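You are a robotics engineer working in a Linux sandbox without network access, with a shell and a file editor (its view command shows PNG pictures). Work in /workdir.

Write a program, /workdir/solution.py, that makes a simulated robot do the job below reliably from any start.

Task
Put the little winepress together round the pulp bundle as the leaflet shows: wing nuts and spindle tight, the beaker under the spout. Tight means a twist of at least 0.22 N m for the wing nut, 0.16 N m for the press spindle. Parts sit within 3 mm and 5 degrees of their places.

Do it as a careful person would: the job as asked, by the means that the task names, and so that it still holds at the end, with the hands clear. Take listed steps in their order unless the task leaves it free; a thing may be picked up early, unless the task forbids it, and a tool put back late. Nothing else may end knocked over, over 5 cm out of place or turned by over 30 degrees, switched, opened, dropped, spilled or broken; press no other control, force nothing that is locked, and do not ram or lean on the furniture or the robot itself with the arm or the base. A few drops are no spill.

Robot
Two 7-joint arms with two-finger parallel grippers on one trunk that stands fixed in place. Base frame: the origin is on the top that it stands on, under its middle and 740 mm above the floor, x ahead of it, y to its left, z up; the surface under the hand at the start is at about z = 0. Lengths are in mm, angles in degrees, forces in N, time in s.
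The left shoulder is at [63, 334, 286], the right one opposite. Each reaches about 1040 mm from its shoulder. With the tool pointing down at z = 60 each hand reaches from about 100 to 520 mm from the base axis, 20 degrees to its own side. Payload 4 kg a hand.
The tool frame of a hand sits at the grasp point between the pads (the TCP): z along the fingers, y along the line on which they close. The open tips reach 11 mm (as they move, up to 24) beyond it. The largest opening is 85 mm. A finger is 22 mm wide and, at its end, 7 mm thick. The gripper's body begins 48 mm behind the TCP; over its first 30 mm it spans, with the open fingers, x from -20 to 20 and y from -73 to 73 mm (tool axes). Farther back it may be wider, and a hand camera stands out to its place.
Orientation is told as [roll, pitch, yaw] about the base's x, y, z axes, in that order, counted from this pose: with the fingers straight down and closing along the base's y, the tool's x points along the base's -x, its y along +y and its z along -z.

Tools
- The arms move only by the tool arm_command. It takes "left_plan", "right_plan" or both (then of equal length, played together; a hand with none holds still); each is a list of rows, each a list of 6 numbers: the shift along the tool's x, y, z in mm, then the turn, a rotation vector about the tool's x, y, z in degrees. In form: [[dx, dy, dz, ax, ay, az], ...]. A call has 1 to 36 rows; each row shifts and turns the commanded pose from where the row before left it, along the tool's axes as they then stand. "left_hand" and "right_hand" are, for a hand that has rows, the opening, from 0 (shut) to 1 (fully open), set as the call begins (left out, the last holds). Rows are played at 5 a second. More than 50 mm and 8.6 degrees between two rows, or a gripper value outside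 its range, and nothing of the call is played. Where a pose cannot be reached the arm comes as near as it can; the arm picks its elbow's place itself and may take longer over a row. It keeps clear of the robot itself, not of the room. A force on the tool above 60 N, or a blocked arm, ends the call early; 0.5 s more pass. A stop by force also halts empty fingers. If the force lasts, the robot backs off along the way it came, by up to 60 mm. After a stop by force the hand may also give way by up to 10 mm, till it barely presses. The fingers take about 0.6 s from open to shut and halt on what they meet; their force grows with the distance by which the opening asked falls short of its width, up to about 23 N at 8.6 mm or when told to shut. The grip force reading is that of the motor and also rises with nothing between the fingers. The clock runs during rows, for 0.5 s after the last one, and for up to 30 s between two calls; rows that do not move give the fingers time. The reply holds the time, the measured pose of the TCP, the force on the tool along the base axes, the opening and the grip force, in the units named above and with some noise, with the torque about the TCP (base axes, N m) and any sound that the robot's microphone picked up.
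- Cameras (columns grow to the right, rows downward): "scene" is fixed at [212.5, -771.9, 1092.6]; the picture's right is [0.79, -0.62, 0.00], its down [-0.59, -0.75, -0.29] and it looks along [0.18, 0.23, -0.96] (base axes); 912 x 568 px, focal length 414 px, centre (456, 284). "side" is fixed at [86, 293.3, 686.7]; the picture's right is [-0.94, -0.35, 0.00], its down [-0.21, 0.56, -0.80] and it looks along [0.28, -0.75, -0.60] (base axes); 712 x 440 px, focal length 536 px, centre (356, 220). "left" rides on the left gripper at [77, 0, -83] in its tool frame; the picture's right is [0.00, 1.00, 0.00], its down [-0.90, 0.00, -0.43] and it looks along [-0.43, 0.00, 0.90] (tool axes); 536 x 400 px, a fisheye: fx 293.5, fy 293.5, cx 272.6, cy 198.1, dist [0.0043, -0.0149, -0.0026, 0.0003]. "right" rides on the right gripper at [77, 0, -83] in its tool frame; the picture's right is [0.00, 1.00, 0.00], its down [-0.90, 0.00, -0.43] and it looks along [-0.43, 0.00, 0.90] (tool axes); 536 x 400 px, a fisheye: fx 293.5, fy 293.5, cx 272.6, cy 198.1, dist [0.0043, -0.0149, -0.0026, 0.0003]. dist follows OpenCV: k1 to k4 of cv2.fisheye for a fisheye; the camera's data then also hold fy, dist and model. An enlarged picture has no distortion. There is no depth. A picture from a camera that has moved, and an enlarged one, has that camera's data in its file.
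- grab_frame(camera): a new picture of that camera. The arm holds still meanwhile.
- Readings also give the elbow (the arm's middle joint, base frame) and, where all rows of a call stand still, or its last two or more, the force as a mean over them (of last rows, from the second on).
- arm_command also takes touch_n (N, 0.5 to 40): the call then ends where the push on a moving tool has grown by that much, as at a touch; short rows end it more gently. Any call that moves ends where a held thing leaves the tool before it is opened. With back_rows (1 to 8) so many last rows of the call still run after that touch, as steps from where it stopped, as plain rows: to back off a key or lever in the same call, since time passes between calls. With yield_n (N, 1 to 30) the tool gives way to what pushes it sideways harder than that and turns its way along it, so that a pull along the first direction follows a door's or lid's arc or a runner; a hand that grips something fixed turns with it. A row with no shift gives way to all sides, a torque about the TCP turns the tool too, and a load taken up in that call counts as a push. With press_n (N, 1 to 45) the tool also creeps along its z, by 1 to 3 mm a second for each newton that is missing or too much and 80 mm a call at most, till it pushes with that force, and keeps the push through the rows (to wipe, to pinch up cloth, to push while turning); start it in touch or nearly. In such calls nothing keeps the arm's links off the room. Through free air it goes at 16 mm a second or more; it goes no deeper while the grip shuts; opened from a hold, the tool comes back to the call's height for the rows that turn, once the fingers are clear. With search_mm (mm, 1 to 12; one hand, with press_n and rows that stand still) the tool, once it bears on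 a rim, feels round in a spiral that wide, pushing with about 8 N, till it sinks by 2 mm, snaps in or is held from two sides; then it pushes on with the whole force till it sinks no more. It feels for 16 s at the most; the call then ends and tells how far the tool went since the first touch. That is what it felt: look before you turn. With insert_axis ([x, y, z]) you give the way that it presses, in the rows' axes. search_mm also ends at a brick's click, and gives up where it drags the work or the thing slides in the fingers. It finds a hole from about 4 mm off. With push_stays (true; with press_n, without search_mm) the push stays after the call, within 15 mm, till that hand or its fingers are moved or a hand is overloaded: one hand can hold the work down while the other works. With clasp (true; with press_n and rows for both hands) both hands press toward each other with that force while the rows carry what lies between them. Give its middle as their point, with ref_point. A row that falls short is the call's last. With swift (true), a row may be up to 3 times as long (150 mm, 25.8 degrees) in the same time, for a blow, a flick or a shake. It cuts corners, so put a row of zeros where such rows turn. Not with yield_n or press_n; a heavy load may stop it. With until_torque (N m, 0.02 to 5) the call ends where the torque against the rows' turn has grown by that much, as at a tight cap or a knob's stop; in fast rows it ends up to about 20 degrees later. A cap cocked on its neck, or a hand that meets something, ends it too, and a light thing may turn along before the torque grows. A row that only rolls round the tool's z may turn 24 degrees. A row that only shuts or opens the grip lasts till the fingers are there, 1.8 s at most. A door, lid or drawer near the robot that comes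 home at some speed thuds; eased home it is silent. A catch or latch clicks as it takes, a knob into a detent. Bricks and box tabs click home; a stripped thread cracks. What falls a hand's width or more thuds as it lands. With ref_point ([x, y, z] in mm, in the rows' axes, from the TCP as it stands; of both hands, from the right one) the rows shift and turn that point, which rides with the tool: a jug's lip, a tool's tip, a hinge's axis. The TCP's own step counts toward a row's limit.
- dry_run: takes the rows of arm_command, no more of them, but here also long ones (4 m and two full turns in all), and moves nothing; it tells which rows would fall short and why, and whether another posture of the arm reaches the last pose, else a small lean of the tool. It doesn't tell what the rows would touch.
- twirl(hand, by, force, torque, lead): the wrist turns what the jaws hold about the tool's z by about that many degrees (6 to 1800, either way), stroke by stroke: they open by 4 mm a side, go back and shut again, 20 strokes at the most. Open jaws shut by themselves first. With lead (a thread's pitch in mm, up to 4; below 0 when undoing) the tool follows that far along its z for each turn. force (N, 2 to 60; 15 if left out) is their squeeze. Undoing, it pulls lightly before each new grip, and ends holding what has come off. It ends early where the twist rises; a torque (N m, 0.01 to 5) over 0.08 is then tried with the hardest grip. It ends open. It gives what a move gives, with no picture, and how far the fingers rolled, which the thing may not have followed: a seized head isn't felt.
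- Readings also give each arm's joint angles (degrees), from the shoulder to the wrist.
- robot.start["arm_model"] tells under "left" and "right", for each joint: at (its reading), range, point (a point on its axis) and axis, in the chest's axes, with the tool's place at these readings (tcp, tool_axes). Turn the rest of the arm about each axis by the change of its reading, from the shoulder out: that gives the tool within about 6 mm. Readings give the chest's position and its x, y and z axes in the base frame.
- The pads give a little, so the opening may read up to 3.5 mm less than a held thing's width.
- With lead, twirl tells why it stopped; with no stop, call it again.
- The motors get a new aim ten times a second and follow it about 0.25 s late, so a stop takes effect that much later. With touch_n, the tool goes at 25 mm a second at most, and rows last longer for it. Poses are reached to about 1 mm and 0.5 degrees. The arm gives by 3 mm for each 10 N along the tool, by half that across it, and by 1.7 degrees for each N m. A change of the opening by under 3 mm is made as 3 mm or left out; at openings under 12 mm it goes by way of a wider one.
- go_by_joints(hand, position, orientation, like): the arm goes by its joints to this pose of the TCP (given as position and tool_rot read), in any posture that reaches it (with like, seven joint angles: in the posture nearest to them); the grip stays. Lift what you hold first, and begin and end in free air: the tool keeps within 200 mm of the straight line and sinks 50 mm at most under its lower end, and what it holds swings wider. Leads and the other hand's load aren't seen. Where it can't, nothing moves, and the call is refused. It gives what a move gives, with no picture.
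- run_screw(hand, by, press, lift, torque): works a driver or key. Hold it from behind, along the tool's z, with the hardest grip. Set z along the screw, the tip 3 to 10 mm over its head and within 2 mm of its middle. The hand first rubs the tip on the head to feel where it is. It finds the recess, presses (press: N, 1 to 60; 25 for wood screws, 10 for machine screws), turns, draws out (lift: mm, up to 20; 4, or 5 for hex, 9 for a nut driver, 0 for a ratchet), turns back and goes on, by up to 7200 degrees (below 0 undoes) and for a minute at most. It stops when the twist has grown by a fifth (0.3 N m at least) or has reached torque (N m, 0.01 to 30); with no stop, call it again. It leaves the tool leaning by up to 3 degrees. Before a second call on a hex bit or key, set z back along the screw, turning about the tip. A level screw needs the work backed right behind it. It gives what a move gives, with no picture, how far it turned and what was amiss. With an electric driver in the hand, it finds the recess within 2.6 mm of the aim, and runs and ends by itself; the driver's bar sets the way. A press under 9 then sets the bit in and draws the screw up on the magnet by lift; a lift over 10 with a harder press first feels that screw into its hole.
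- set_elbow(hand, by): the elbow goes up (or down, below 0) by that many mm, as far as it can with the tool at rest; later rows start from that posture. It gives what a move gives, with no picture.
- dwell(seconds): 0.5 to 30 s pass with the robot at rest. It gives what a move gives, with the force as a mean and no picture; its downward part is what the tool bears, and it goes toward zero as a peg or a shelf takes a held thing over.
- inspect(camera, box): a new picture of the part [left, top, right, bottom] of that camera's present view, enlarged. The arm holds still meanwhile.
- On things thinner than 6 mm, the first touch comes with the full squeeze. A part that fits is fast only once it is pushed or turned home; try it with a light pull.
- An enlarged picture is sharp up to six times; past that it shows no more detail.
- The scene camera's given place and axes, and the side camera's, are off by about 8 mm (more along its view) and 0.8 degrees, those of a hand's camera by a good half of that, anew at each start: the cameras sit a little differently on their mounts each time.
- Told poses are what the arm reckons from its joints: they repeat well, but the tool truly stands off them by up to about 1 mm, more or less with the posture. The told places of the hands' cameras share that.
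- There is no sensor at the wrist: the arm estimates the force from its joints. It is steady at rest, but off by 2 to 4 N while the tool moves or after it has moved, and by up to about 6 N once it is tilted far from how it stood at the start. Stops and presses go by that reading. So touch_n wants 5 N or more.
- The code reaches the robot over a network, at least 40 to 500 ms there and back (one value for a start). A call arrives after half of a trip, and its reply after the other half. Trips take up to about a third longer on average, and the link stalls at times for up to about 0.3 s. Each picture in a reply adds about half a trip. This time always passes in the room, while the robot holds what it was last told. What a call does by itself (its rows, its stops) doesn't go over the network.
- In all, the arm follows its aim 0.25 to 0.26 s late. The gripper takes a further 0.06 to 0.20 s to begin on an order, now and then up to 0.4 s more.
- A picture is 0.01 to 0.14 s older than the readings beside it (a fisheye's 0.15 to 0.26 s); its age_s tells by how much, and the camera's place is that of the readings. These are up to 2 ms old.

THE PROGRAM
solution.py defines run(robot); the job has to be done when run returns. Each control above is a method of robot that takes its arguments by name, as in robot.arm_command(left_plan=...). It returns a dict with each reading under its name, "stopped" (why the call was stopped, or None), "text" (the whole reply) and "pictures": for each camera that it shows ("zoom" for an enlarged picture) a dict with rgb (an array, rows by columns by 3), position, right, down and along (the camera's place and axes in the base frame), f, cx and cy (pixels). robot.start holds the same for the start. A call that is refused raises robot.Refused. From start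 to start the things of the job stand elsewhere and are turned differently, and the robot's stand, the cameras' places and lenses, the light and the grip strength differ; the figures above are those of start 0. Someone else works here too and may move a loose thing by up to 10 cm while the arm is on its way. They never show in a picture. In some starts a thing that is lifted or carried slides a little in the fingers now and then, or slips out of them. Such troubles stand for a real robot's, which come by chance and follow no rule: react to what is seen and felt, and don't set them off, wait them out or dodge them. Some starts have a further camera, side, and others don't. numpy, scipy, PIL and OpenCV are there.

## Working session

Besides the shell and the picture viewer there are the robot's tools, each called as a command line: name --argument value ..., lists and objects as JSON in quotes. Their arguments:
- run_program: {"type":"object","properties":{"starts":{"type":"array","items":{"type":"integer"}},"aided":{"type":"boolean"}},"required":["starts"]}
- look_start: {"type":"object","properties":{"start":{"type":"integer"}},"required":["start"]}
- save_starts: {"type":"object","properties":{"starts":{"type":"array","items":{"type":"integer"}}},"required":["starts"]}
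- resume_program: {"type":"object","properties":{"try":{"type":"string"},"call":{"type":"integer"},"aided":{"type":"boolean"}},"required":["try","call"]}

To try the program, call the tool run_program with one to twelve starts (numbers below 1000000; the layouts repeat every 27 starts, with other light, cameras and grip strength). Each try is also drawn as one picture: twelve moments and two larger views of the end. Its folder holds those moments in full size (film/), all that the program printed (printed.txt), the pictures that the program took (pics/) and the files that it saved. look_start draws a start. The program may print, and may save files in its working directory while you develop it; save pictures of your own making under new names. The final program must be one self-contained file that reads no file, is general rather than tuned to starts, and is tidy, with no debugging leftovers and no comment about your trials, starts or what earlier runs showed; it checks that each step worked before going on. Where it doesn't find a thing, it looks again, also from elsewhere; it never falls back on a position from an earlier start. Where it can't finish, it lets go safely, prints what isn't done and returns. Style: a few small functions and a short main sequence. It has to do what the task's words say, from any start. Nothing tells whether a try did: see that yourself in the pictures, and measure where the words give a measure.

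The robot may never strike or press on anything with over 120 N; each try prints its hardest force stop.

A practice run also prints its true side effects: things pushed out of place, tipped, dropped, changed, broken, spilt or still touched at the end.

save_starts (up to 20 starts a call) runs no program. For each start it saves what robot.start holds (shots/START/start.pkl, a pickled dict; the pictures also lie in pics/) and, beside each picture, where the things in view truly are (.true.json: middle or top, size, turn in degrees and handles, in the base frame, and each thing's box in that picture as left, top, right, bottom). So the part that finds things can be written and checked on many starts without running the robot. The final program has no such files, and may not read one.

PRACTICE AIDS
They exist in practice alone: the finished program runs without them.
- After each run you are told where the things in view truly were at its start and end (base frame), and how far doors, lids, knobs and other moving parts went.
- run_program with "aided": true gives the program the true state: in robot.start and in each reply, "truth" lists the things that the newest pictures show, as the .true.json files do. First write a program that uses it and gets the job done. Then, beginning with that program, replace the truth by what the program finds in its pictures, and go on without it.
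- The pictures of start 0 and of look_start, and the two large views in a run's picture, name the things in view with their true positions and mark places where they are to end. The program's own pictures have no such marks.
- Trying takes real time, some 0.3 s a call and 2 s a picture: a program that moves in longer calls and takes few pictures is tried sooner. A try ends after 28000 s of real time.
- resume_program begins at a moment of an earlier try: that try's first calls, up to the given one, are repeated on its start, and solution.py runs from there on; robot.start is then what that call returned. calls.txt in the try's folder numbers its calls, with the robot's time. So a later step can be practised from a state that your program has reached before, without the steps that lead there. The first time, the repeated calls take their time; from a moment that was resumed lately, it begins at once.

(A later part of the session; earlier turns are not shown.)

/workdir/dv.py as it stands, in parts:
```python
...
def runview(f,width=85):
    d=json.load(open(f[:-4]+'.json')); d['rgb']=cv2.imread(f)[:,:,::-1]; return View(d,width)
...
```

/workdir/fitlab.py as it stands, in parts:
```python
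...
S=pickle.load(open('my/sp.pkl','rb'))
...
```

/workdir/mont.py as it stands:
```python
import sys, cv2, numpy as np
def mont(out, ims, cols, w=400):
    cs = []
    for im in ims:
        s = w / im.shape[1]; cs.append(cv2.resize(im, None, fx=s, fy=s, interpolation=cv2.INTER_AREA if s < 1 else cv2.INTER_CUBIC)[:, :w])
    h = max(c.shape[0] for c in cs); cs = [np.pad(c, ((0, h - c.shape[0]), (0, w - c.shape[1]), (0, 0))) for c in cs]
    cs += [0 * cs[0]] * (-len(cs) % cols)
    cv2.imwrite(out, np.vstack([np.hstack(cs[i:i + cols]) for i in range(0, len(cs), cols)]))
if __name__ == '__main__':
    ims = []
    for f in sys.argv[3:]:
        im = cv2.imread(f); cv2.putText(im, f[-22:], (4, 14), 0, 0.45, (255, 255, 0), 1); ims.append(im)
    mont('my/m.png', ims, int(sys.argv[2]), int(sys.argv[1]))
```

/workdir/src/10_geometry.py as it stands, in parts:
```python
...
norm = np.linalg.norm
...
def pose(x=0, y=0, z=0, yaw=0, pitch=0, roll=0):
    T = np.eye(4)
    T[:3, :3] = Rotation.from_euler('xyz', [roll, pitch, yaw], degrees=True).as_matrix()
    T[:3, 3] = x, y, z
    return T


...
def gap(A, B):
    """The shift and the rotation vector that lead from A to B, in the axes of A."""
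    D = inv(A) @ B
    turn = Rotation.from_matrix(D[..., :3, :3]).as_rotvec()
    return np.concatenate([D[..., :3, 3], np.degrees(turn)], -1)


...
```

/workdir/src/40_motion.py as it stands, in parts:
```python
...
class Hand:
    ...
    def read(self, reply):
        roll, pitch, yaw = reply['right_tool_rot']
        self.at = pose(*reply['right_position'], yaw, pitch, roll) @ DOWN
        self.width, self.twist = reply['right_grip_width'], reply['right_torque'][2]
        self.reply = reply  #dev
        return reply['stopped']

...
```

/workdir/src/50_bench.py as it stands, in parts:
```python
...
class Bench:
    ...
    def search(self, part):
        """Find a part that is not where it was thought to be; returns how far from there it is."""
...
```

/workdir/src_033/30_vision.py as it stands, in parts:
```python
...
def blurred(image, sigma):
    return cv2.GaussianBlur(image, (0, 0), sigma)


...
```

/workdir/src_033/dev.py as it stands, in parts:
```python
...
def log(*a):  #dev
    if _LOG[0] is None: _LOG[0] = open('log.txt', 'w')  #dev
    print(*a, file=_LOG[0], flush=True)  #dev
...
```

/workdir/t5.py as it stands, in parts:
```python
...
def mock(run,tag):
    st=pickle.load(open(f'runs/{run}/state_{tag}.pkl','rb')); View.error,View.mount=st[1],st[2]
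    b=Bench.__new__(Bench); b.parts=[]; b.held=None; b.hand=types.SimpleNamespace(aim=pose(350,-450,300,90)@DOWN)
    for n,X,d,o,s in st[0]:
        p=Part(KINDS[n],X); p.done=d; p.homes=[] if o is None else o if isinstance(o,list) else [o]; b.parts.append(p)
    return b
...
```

View /workdir/runs/034_start74/film.png

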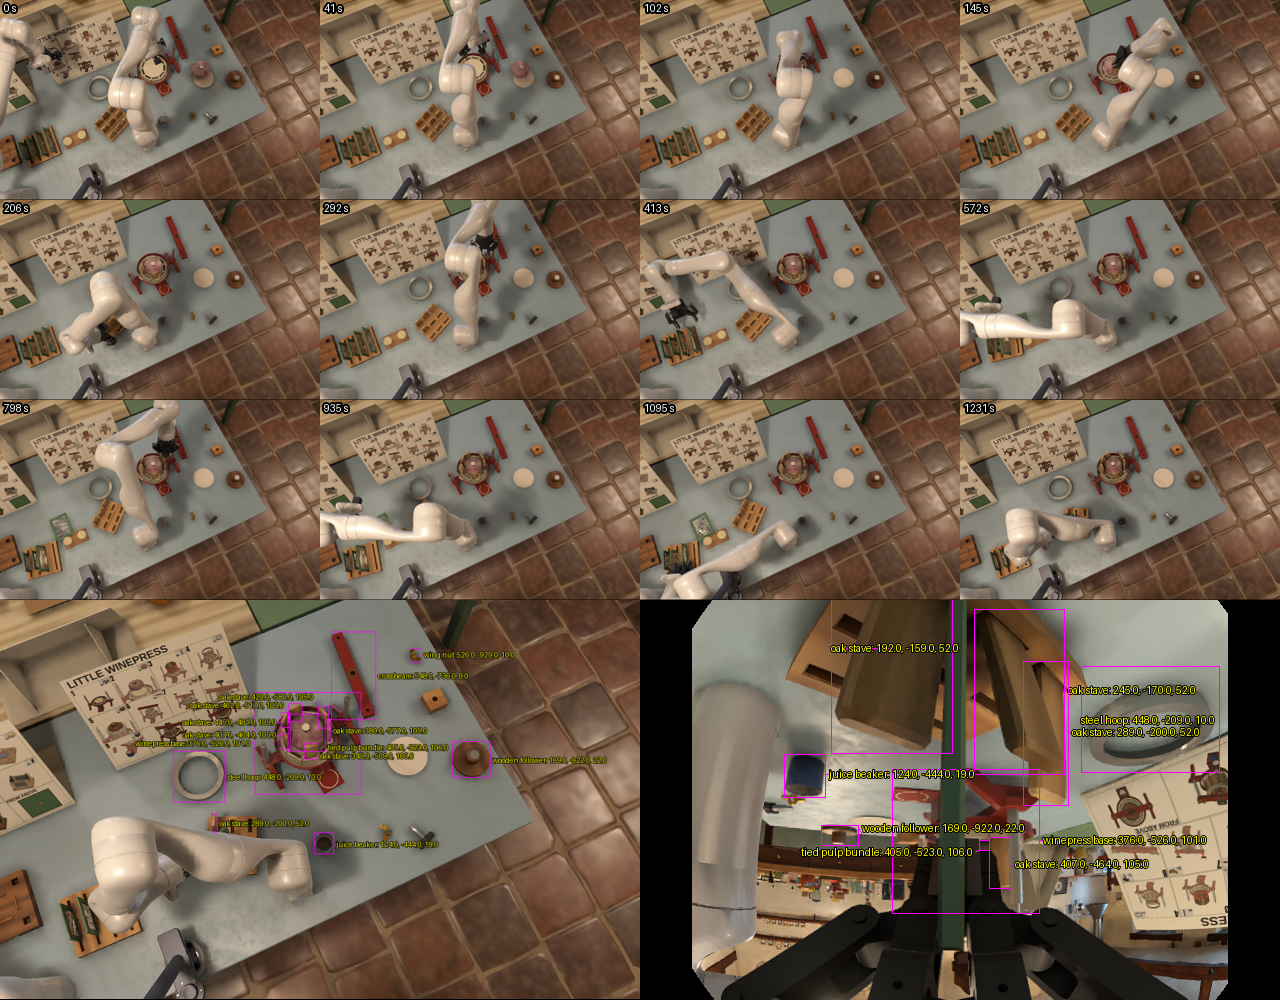

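```bash
cd /workdir && cat > t21.py <<'EOF'
import glob,re,sys,collections,numpy as np
def nums(s): return [float(x) for x in re.findall(r'-?\d+\.?\d*',s)]
N=collections.Counter(); 
for d in sorted(glob.glob('runs/02[4-9]_*')+glob.glob('runs/03[0-3]_*')):
    try: L=open(d+'/log.txt').read().split('\n')
    except: continue
    out=[]; t=0; part=None; width=0; k=0; n=0
    for l in L:
        w=l.split()
        if not w: continue
        if w[0]=='t':
            t=float(w[1])
            if "'right_hand': 0.0" in l: k=0; tg=t
            if 'left the tool' in l and 'press_n' not in l and 'touch_n' not in l: out.append(f'OUT:{part}/{width}@+{t-tg:.1f}')
        if w[0]=='grip': part=w[1]; width=w[-1]
        if w[0]=='hold':
            v=nums(l.split('moved')[1]); k+=1
            if k==1: N[part,width]+=1; n+=1
            if float(w[2])>.3 and (np.linalg.norm(v[:3])>3.2 or max(map(abs,v[3:]))>5): out.append(f'{part}/{width}#{k}'+str([round(x) for x in v]).replace(' ',''))
    if out: print(d[5:].replace('start',''),n,' '.join(out)[:260])
print(N)
EOF
python3 t21.py
```

```text
024_39 17 beam/34#1[-1,-1,5,0,1,0]
024_40 7 stave/9#7[-2,0,-3,-1,0,0]
026_39 21 bundle/20.5#1[6,0,-1,0,-11,0] stave/9#1[1,1,6,1,0,1] stave/9#1[1,1,9,0,-4,0]
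026_40 22 OUT:nut/46@+0.0 OUT:beaker/3@+4.8
026_41 19 OUT:bundle/20.5@+2.4 stave/9#1[2,0,5,0,-2,0] beam/34#1[-9,0,-10,3,40,-9] beam/34#2[-3,-2,-4,1,-7,1] beam/34#2[0,0,5,0,0,0] OUT:beam/34@+47.2
026_43 24 beaker/3#1[-4,-1,3,0,-1,0]
026_44 18 stave/9#1[2,0,4,0,0,0] stave/9#1[-6,1,1,-1,-2,0] OUT:beam/34@+4.2 nut/46#1[1,0,-3,-2,-3,0] OUT:nut/18.8@+4.0
026_45 19 stave/9#1[-4,0,5,0,3,-1]
026_47 24 stave/9#1[-2,-1,4,0,0,1] stave/9#1[-2,-2,-6,0,-1,-1] nut/18.8#1[-1,0,1,0,0,-6]
026_48 20 hoop/15#1[-6,-1,1,0,0,0] nut/46#1[1,0,-3,-2,-1,-2] spindle/56#1[-1,-1,-4,1,3,0] beaker/3#1[12,0,10,1,29,-8]
026_49 27 stave/9#2[-2,0,-2,-1,2,-1] stave/9#1[0,2,2,0,-2,-1] nut/18.8#1[-3,1,3,0,-4,-2] beaker/3#1[-2,2,1,1,0,0] beaker/3#1[-3,2,1,0,-1,0]
026_50 14 stave/9#1[4,0,-5,0,-6,0] stave/9#2[-4,0,3,0,6,0]
029_52 20 OUT:spindle/56@+5.2
030_51 21 OUT:nut/46@+1.1
030_52 3 OUT:stave/9@+6.7
030_54 21 OUT:bundle/20.5@+2.5 beam/34#2[0,0,4,0,0,0] OUT:nut/18.8@+2.5 nut/46#1[0,-1,0,0,-22,0]
030_55 16 beam/34#3[-3,0,14,0,10,0] OUT:beam/34@+26.1
030_56 22 beaker/5#1[-3,2,1,0,0,-1]
030_57 22 OUT:nut/46@+0.7
031_59 21 OUT:bundle/20.5@+1.8 stave/9#2[1,0,3,0,-1,-1] hoop/15#1[3,1,0,0,0,-1] beam/34#2[0,0,4,0,0,0] OUT:nut/46@+1.8 OUT:nut/46@+2.0 OUT:nut/46@+4.8 spindle/56#2[2,1,-2,1,-5,0] OUT:spindle/56@+30.1
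031_60 21 beaker/5#1[-3,2,3,1,0,-1]
031_61 14 OUT:hoop/15@+4.2 beam/34#3[0,0,14,0,9,0] OUT:beam/34@+23.8 OUT:beam/34@+2.1 OUT:beam/34@+2.1 OUT:beam/34@+2.2
031_63 19 OUT:hoop/15@+2.4
031_64 19 hoop/15#1[-3,0,0,0,0,1]
031_66 22 spindle/16#1[-1,0,2,0,-7,2] beaker/5#1[-3,2,2,0,-1,0]
033_70 22 OUT:nut/46@+2.5 nut/46#2[0,0,-1,0,-4,8]
033_72 19 OUT:beaker/5@+4.8
033_73 3 OUT:stave/9@+8.0
033_86 23 OUT:nut/46@+5.9 OUT:nut/46@+0.0 spindle/56#1[-1,0,4,-1,-6,1] spindle/56#1[3,0,-2,-4,-13,-3] beaker/5#1[-3,2,0,0,-1,0]
033_88 20 hoop/15#2[-2,0,-1,9,0,-2]
033_89 18 hoop/15#1[-2,0,1,-6,0,0]
Counter({('stave', '9'): 379, ('nut', '46'): 95, ('nut', '18.8'): 69, ('bundle', '20.5'): 65, ('spindle', '56'): 46, ('hoop', '15'): 45, ('beam', '34'): 44, ('follower', '40'): 41, ('beaker', '5'): 14, ('beaker', '3'): 10, ('beaker', '48'): 8, ('spindle', '13'): 1, ('spindle', '16'): 1, ('nut', '16'): 1})
```

```bash
cd /workdir && sed -n '/XDROP beaker/,$p' runs/034_start78/log.txt | grep -v "^   t\|candidate\|travel\|-> fit" | cut -c1-150 | head -24; echo; sed -n '/XDROP beaker/,$p' runs/034_start83/log.txt | grep -v "^   t\|candidate\|travel" | cut -c1-150 | head -50; cat fits.py
```

```text
XDROP beaker [ 248.9 -412.6   75.    -0.2   -0.1    0.5]
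SEARCH beaker
found beaker [ 197.8 -421.7   23.    87.     0.    14.5]
TROUBLE the beaker has slipped out
grip beaker direct 5.08 [ 206.1 -453.8   42.3    0.   -20.   105.3] 48
locate beaker 0.19 [ 199.1 -420.9   20.1  105.9   -1.7    3.6] moved [  1.5  -2.8  -0.6  18.8 -10.6   2.9]
SEARCH beaker
found beaker [ 195.  -421.6   23.    87.3    0.    15.1]
restance 0.37 [ 218.2 -417.8   23.5   87.8   -0.   -85.5]
grip beaker stop inf None None
SEARCH beaker
found beaker [ 194.8 -422.1   23.    87.4    0.    15.9]
DRAG [ 203.1 -445.7   72.7    0.   -15.   120. ] [ 49.5 -49.5]
TROUBLE the beaker cannot be gripped where it lies
grip beaker direct 5.92 [ 204.  -454.1   42.1    0.   -20.   106.6] 48
locate beaker 0.23 [ 204.3 -419.    14.5  114.8    0.9    9.4] moved [10.  -8.5 -0.7 27.4 -6.7  0.4]
SEARCH beaker
found beaker [ 194.6 -422.3   23.3   87.4    0.    24.4]
restance 0.39 [ 218.  -418.3   23.6   87.8   -0.1  -85.3]
grip beaker stop inf None None
SEARCH beaker
found beaker [ 192.6 -421.    22.8   87.5    0.    24. ]
DRAG [ 203.5 -443.7   72.5    0.   -15.   120. ] [ 49.5 -49.5]
TROUBLE the beaker cannot be gripped where it lies

XDROP beaker [ 223.9 -498.2   66.3   -0.9   -0.6  -13.4]
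SEARCH beaker
found beaker [ 375.6 -701.9   23.    87.2   -0.  -178.3]
TROUBLE the beaker has slipped out
grip beaker stop 1.24 [ 396.7 -676.2   50.9   -0.   -30.    90.9] 5
locate beaker 0.11 [ 375.  -709.5   23.4   87.3    0.2 -152.7] moved [ 0.8  0.7 -7.5 -0.  25.6  1. ]
     -> fit302
SEARCH beaker
found beaker [ 369.3 -703.    23.    87.4    0.   171.1]
restance 0.28 [ 382.7 -653.    23.1   87.4   -0.1 -113.9]
     -> fit303
grip beaker stop inf None None
SEARCH beaker
found beaker [ 411.2 -629.    23.2   87.3    0.   103.4]
TROUBLE the beaker cannot be gripped where it lies
grip beaker stop inf None None
SEARCH beaker
found beaker [ 375.3 -703.4   23.    87.4    0.  -177.3]
TROUBLE the beaker cannot be gripped where it lies
grip beaker stop 2.25 [ 395.9 -677.3   50.8   -0.   -30.    92. ] 5
locate beaker 0.11 [ 373.5 -714.3   25.9   87.2   -0.3 -161.4] moved [  2.3   3.3 -10.7  -0.1  15.9   1. ]
     -> fit304
SEARCH beaker
found beaker [ 373.9 -702.7   23.    87.3   -0.  -176.2]
restance 0.28 [ 389.3 -744.3   23.2   87.4   -0.  -156. ]
     -> fit305
grip beaker stop 0.49 [ 397.6 -708.7   39.1    0.   -15.   114.7] 5
locate beaker 0.19 [ 375.4 -765.1   20.7   84.6    0.3 -151.2] moved [ 21.2  -1.9 -13.5  -2.7   4.8   0. ]
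     -> fit306
SEARCH beaker
found beaker [ 371.3 -699.7   23.1   87.8   -0.   174.3]
grip beaker stop 2.98 [ 395.4 -678.8   49.9   -0.   -40.    83.7] 5
locate beaker 0.2 [ 374.  -717.3   22.7   88.3   -0.4 -149.7] moved [ -4.4   0.2 -17.3   0.6  36.    1.7]
     -> fit307
SEARCH beaker
found beaker [ 422.1 -686.9   23.3   87.9   -0.   176.2]
SEARCH beaker
found beaker [ 373.3 -704.8   23.    87.5    0.   178.6]
TROUBLE the beaker cannot be gripped where it lies
grip beaker stop 3.77 [ 395.9 -677.4   39.1   -0.   -20.    89.2] 5
locate beaker 0.12 [ 370.7 -700.9   19.2   71.    11.3  174.3] moved [  2.6  -4.    3.7 -16.   -2.1 -11.9]
     -> fit308
SEARCH beaker
found beaker [ 368.3 -701.9   23.1   87.6   -0.   167.2]
restance 0.23 [ 364.3 -732.4   23.    87.5    0.   118.3]
     -> fit309
grip beaker stop 2.77 [ 396.5 -680.    45.     0.   -20.    77.2] 5
locate beaker 0.1 [ 360.7 -702.1   23.2   87.6    0.   175.6] moved [ 7.3  0.2 -1.9 -0.1  8.4  0.3]
     -> fit310
SEARCH beaker
# fits.py run pattern count [skip] : montage of the fit pictures logged after the first line matching pattern
import sys,re,cv2,numpy as np
run,pat,n=sys.argv[1],sys.argv[2],int(sys.argv[3]); skip=int(sys.argv[4]) if len(sys.argv)>4 else 0
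size=int(sys.argv[5]) if len(sys.argv)>5 else 400
L=open(f'runs/{run}/log.txt').read().split('\n'); i=next(i for i,l in enumerate(L) if re.search(pat,l))
ims=[]
for k in range(i,len(L)):
    m=re.search(r'-> (fit\d+)',L[k])
    if m:
        im=cv2.imread(f'runs/{run}/{m[1]}.jpg'); h,w=im.shape[:2]; s=size/max(h,w); im=cv2.resize(im,None,fx=s,fy=s,interpolation=cv2.INTER_AREA)
        c=np.zeros((size,size,3),np.uint8); c[:im.shape[0],:im.shape[1]]=im[:size,:size]
        cv2.putText(c,m[1][3:]+' '+' '.join(L[k-1].split()[:3]),(3,16),0,.5,(0,255,255),1,cv2.LINE_AA); ims.append(c)
ims=ims[skip:skip+n]; cols=min(4,len(ims)); ims+=[0*ims[0]]*(-len(ims)%cols)
cv2.imwrite('my/m.png',np.vstack([np.hstack(ims[k:k+cols]) for k in range(0,len(ims),cols)]))
```

```bash
cd /workdir && python3 fits.py 034_start83 'XDROP beaker' 8 0 300 && cp my/m.png my/m1.png && python3 fits.py 034_start78 'XDROP beaker' 4 0 300 && python3 -c "
import cv2,numpy as np
cv2.imwrite('my/m.png',np.vstack([cv2.imread('my/m1.png'),cv2.imread('my/m.png')]))"
```

```text
(no output)
```

View /workdir/my/m.png

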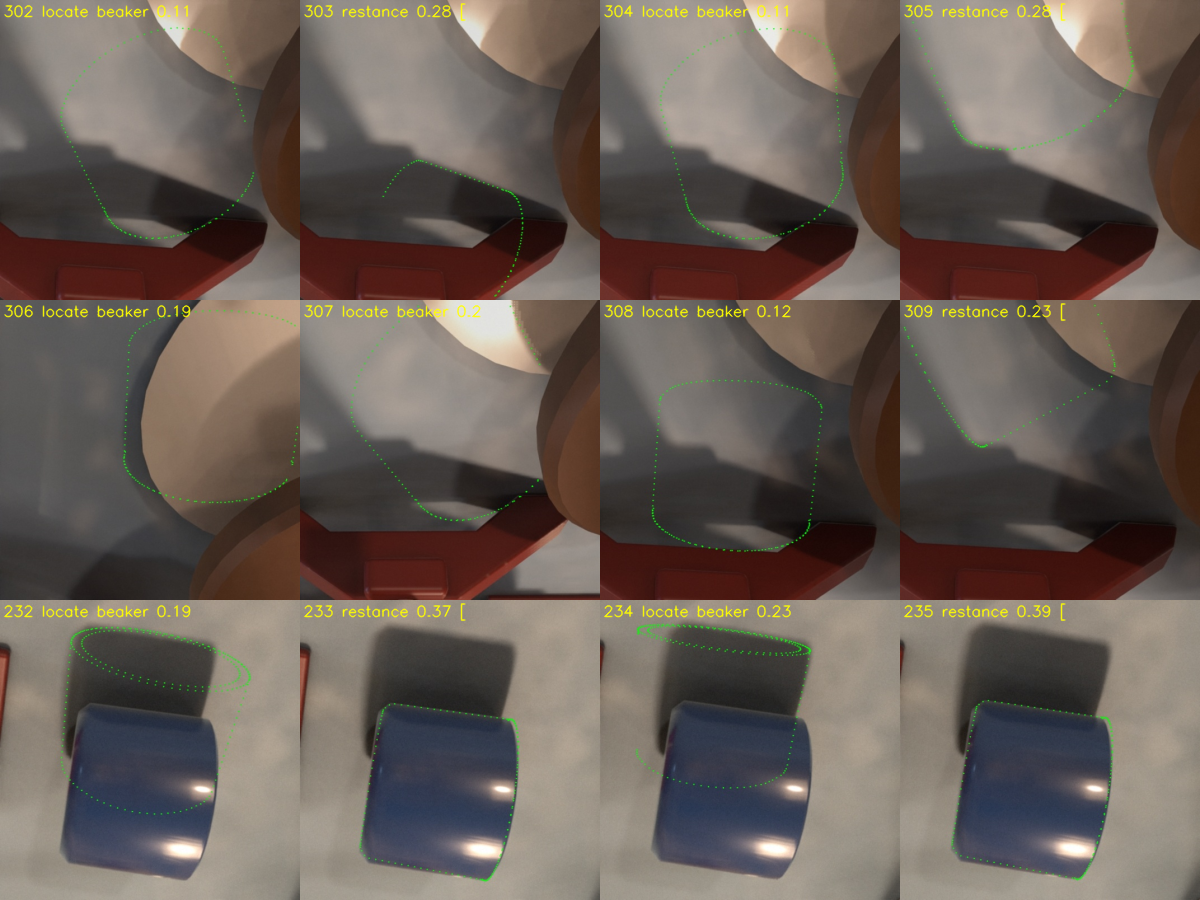

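```bash
cd /workdir && cat dv.py; cat t9.py; head -30 runs/034_start78/calls.txt | cut -c1-100; ls runs/034_start78/pics | head -20
```

```text
import glob,json
exec(''.join(open(f).read() for f in sorted(glob.glob('src/[0-9]*.py')))+open('src/dev.py').read())
from mont import mont
def pic_of(reply): return list(reply['pictures'].values())[0]
def set_mount(start):
    s=pickle.load(open(f'shots/{start%27}/start.pkl','rb')); r,p,y=s['right_tool_rot']
    View.mount=inv(pose(*s['right_position'],y,p,r)@DOWN)@camera_pose(s['pictures']['right']); View.error=np.eye(4)
def draw(view,items,others=(),txt='',scale=1):
    im=cv2.resize(view.lens['rgb'][:,:,::-1].copy(),None,fx=scale,fy=scale,interpolation=cv2.INTER_CUBIC)
    for shape,X in items:
        for u in view.pixels(X,view.edges(shape,X,others)[0]):
            cv2.circle(im,tuple(int(round(((c+.5)*scale-.5)*16)) for c in u),10,(0,255,0),-1,cv2.LINE_AA,4)
    cv2.putText(im,txt,(3,18),0,0.55,(0,255,255),2)
    return im
def truth(s):
    out={}
    for cam in ('scene','side','right','left'):
        try: d=json.load(open(f'shots/{s%27}/pics/000_{cam}.true.json'))
        except Exception: continue
        for t in d['things']: out[(t['name'],tuple(t['centre']))]=t
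    return list(out.values())
def runview(f,width=85):
    d=json.load(open(f[:-4]+'.json')); d['rgb']=cv2.imread(f)[:,:,::-1]; return View(d,width)
def dataset(s):
    d=sorted(glob.glob(f'runs/01[5-9]_start{s}'))[0]
    fs=sorted(glob.glob(d+'/pics/*_right.png')); j=json.load(open(fs[0][:-4]+'.json'))
    st=pickle.load(open(f'shots/{s%27}/start.pkl','rb'))
    set_mount(s)
    return [runview(f) for f in fs[1:]],[runview(f) for f in sorted(glob.glob(d+'/pics/*_zoom.png'))]
def true_base(s):
    t=[t for t in truth(s) if t['name']=='winepress base'][0]
    return pose(*t['centre'][:2],0,t['yaw'])@pose(0,27.5)
def zoom_at(run,t,width=85):
    calls=[float(l.split()[1]) for l in open(f'runs/{run}/calls.txt') if 'inspect' in l]
    return runview(sorted(glob.glob(f'runs/{run}/pics/*_zoom.png'))[next(i for i,c in enumerate(calls) if c>=t)],width)
exec(open('dv.py').read())
import sys
_LOG[0]=open('/dev/null','w')
def first_views(d,k=0):
    set_mount(int(d.split('start')[1]))
    return [runview(f) for f in sorted(glob.glob(d+'/pics/*_right.png'))[1+k:7+k]]
def chartim(c,txt=''):
    im=np.clip((np.exp(c.layer(0)[...,2:]+c.table)-25),0,255).astype(np.uint8)[:,:,::-1].copy()
    cv2.drawContours(im,cv2.findContours(c.top.astype(np.uint8),0,1)[0],-1,(0,255,0),2)
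    im=np.ascontiguousarray(im.transpose(1,0,2)[::-1,::-1]); cv2.putText(im,txt,(3,25),0,.9,(0,255,255),2); return im
if __name__=='__main__':
    ims=[]
    for d in sorted(sum((glob.glob('runs/'+p) for p in sys.argv[1:]),[])):
        ims.append(chartim(Chart(first_views(d),[(TRUNK,np.eye(4))]),d[-2:]))
    mont('my/m.png',ims,5 if len(ims)>6 else 3,290 if len(ims)>6 else 464)
1 5.2 s arm_command
2 8.5 s go_by_joints
3 8.7 s dry_run
4 10.5 s arm_command
5 10.6 s grab_frame
6 10.8 s dry_run
7 12.8 s arm_command
8 12.8 s grab_frame
9 13.1 s dry_run
10 14.8 s arm_command
11 14.9 s grab_frame
12 15.2 s dry_run
13 17.1 s arm_command
14 17.2 s grab_frame
15 17.4 s dry_run
16 19.2 s arm_command
17 19.2 s grab_frame
18 19.5 s dry_run
19 21.3 s arm_command
20 21.4 s grab_frame
21 32.6 s dry_run
22 37.0 s arm_command
23 37.1 s inspect
24 37.4 s dry_run
25 39.9 s arm_command
26 40.0 s inspect
27 40.3 s dry_run
28 42.8 s arm_command
29 42.9 s inspect
30 43.2 s dry_run
000_left.json
000_left.png
000_right.json
000_right.png
000_scene.json
000_scene.png
000_side.json
000_side.png
007_right.json
007_right.png
010_right.json
010_right.png
013_right.json
013_right.png
017_right.json
017_right.png
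020_right.json
020_right.png
023_right.json
023_right.png
```

```bash
cd /workdir && cat > cases.py <<'EOF'
# the first search after each drop: the pictures and what was known then
exec(open('t5.py').read().split("if __name__")[0])
import re
def nums(s): return [float(x) for x in re.findall(r'-?\d+\.?\d*',s)]
def unshow(v): return pose(v[0],v[1],v[2],v[5],v[4],v[3])
def shots(run):
    calls=[(float(l.split()[1]),'grab' in l) for l in open(f'runs/{run}/calls.txt') if 'inspect' in l or 'grab_frame' in l]
    files=sorted([f for f in glob.glob(f'runs/{run}/pics/*.png') if '/000_' not in f],key=lambda f:int(f.split('/')[-1].split('_')[0]))
    return [(t,f) for (t,g),f in zip(calls,files) if g]
def cases(pattern):
    for d in sorted(glob.glob('runs/'+pattern)):
        run=d[5:]; S=shots(run); tag='survey'; t=0; drop=None; part=None
        for l in open(d+'/log.txt'):
            w=l.split()
            if not w: continue
            if w[0]=='t':
                t=float(w[1])
                if 'left the tool' in l and drop is None and 'press_n' not in l and part:
                    drop=(part,unshow(nums(re.search(r'\[([^\]]*)\]',l.split('}')[-1])[1]))@pose(z=-20-60*(part=='stave')))
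            if w[0]=='grip': part=w[1]
            if w[0]=='STATE': tag=w[1]; drop=None
            if w[0]=='XDROP': drop=(w[1],unshow(nums(l)))
            if w[0]=='SEARCH' and drop:
                yield dict(run=run,tag=tag,t=t,name=drop[0],last=drop[1],first=[f for _,f in S[:6]],now=[f for s,f in S if s>t][:6]); drop=None
if __name__=='__main__':
    C=list(cases('03[0134]_*')); print(len(C)); pickle.dump(C,open('cases.pkl','wb'))
    for i,c in enumerate(C): print(i,c['run'][-2:],c['name'],int(c['t']),end=' | ')
    c=[c for c in C if c['run']=='034_start78' and c['name']=='beaker'][0]; mock(c['run'],c['tag'])
    A=[runview(f) for f in c['first']]; B=[runview(f) for f in c['now']]; ims=[]
    for b in B[1:5]:
        a=min(A,key=lambda a:norm(gap(a.told,b.told))); print(gap(a.told,b.told),np.median(b.image-a.image,(0,1)))
        d=norm(blurred(b.image-a.image,1.5),axis=2); print(np.percentile(d,[50,80,90]).round(3).tolist())
        ims+=[b.lens['rgb'][:,:,::-1].copy(),cv2.cvtColor(np.clip(d*600,0,255).astype(np.uint8),cv2.COLOR_GRAY2BGR)]
    mont('my/m.png',ims,4,330)
EOF
python3 cases.py
```

```text
66
0 51 nut 579 | 1 52 stave 153 | 2 54 bundle 100 | 3 54 nut 781 | 4 55 beam 1202 | 5 57 nut 705 | 6 59 bundle 123 | 7 59 nut 703 | 8 59 nut 815 | 9 59 nut 865 | 10 59 spindle 1274 | 11 61 hoop 423 | 12 61 beam 623 | 13 61 beam 687 | 14 61 beam 865 | 15 61 beam 988 | 16 63 hoop 582 | 17 70 nut 564 | 18 72 beaker 1136 | 19 73 stave 170 | 20 86 nut 620 | 21 86 nut 787 | 22 74 stave 293 | 23 75 stave 236 | 24 75 nut 672 | 25 75 spindle 781 | 26 76 bundle 110 | 27 76 stave 502 | 28 76 hoop 870 | 29 76 follower 1352 | 30 77 bundle 94 | 31 77 stave 885 | 32 77 stave 2203 | 33 77 hoop 3128 | 34 77 follower 3434 | 35 78 stave 338 | 36 78 hoop 1443 | 37 78 nut 1609 | 38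 78 beaker 1779 | 39 79 bundle 98 | 40 79 stave 443 | 41 79 hoop 972 | 42 79 follower 1267 | 43 79 beam 1714 | 44 80 bundle 97 | 45 80 stave 339 | 46 80 stave 869 | 47 80 hoop 2863 | 48 80 beam 3868 | 49 80 beam 4121 | 50 81 stave 358 | 51 81 stave 613 | 52 81 follower 915 | 53 82 bundle 99 | 54 82 stave 767 | 55 82 stave 1204 | 56 82 hoop 3673 | 57 83 stave 192 | 58 83 stave 610 | 59 83 stave 892 | 60 83 stave 2018 | 61 83 follower 2636 | 62 83 nut 3135 | 63 83 nut 3790 | 64 83 spindle 3961 | 65 83 beaker 4055 | [-0.1  0.  -0.5  0.3 -0.1  0.1] [0.1 0.1 0.1]
[0.115, 0.223, 0.511]
[ 0.2 -0.7 -0.1 -0.2 -0.1  0. ] [0. 0. 0.]
[0.041, 0.174, 0.48]
[ 0.6  0.1 -0.2  0.1 -0.1  0.1] [-0.1 -0.1 -0.1]
[0.103, 0.185, 0.47]
[-0.2 -0.9 -0.4 -0.1 -0.1  0.1] [0. 0. 0.]
[0.09, 0.193, 0.493]
```

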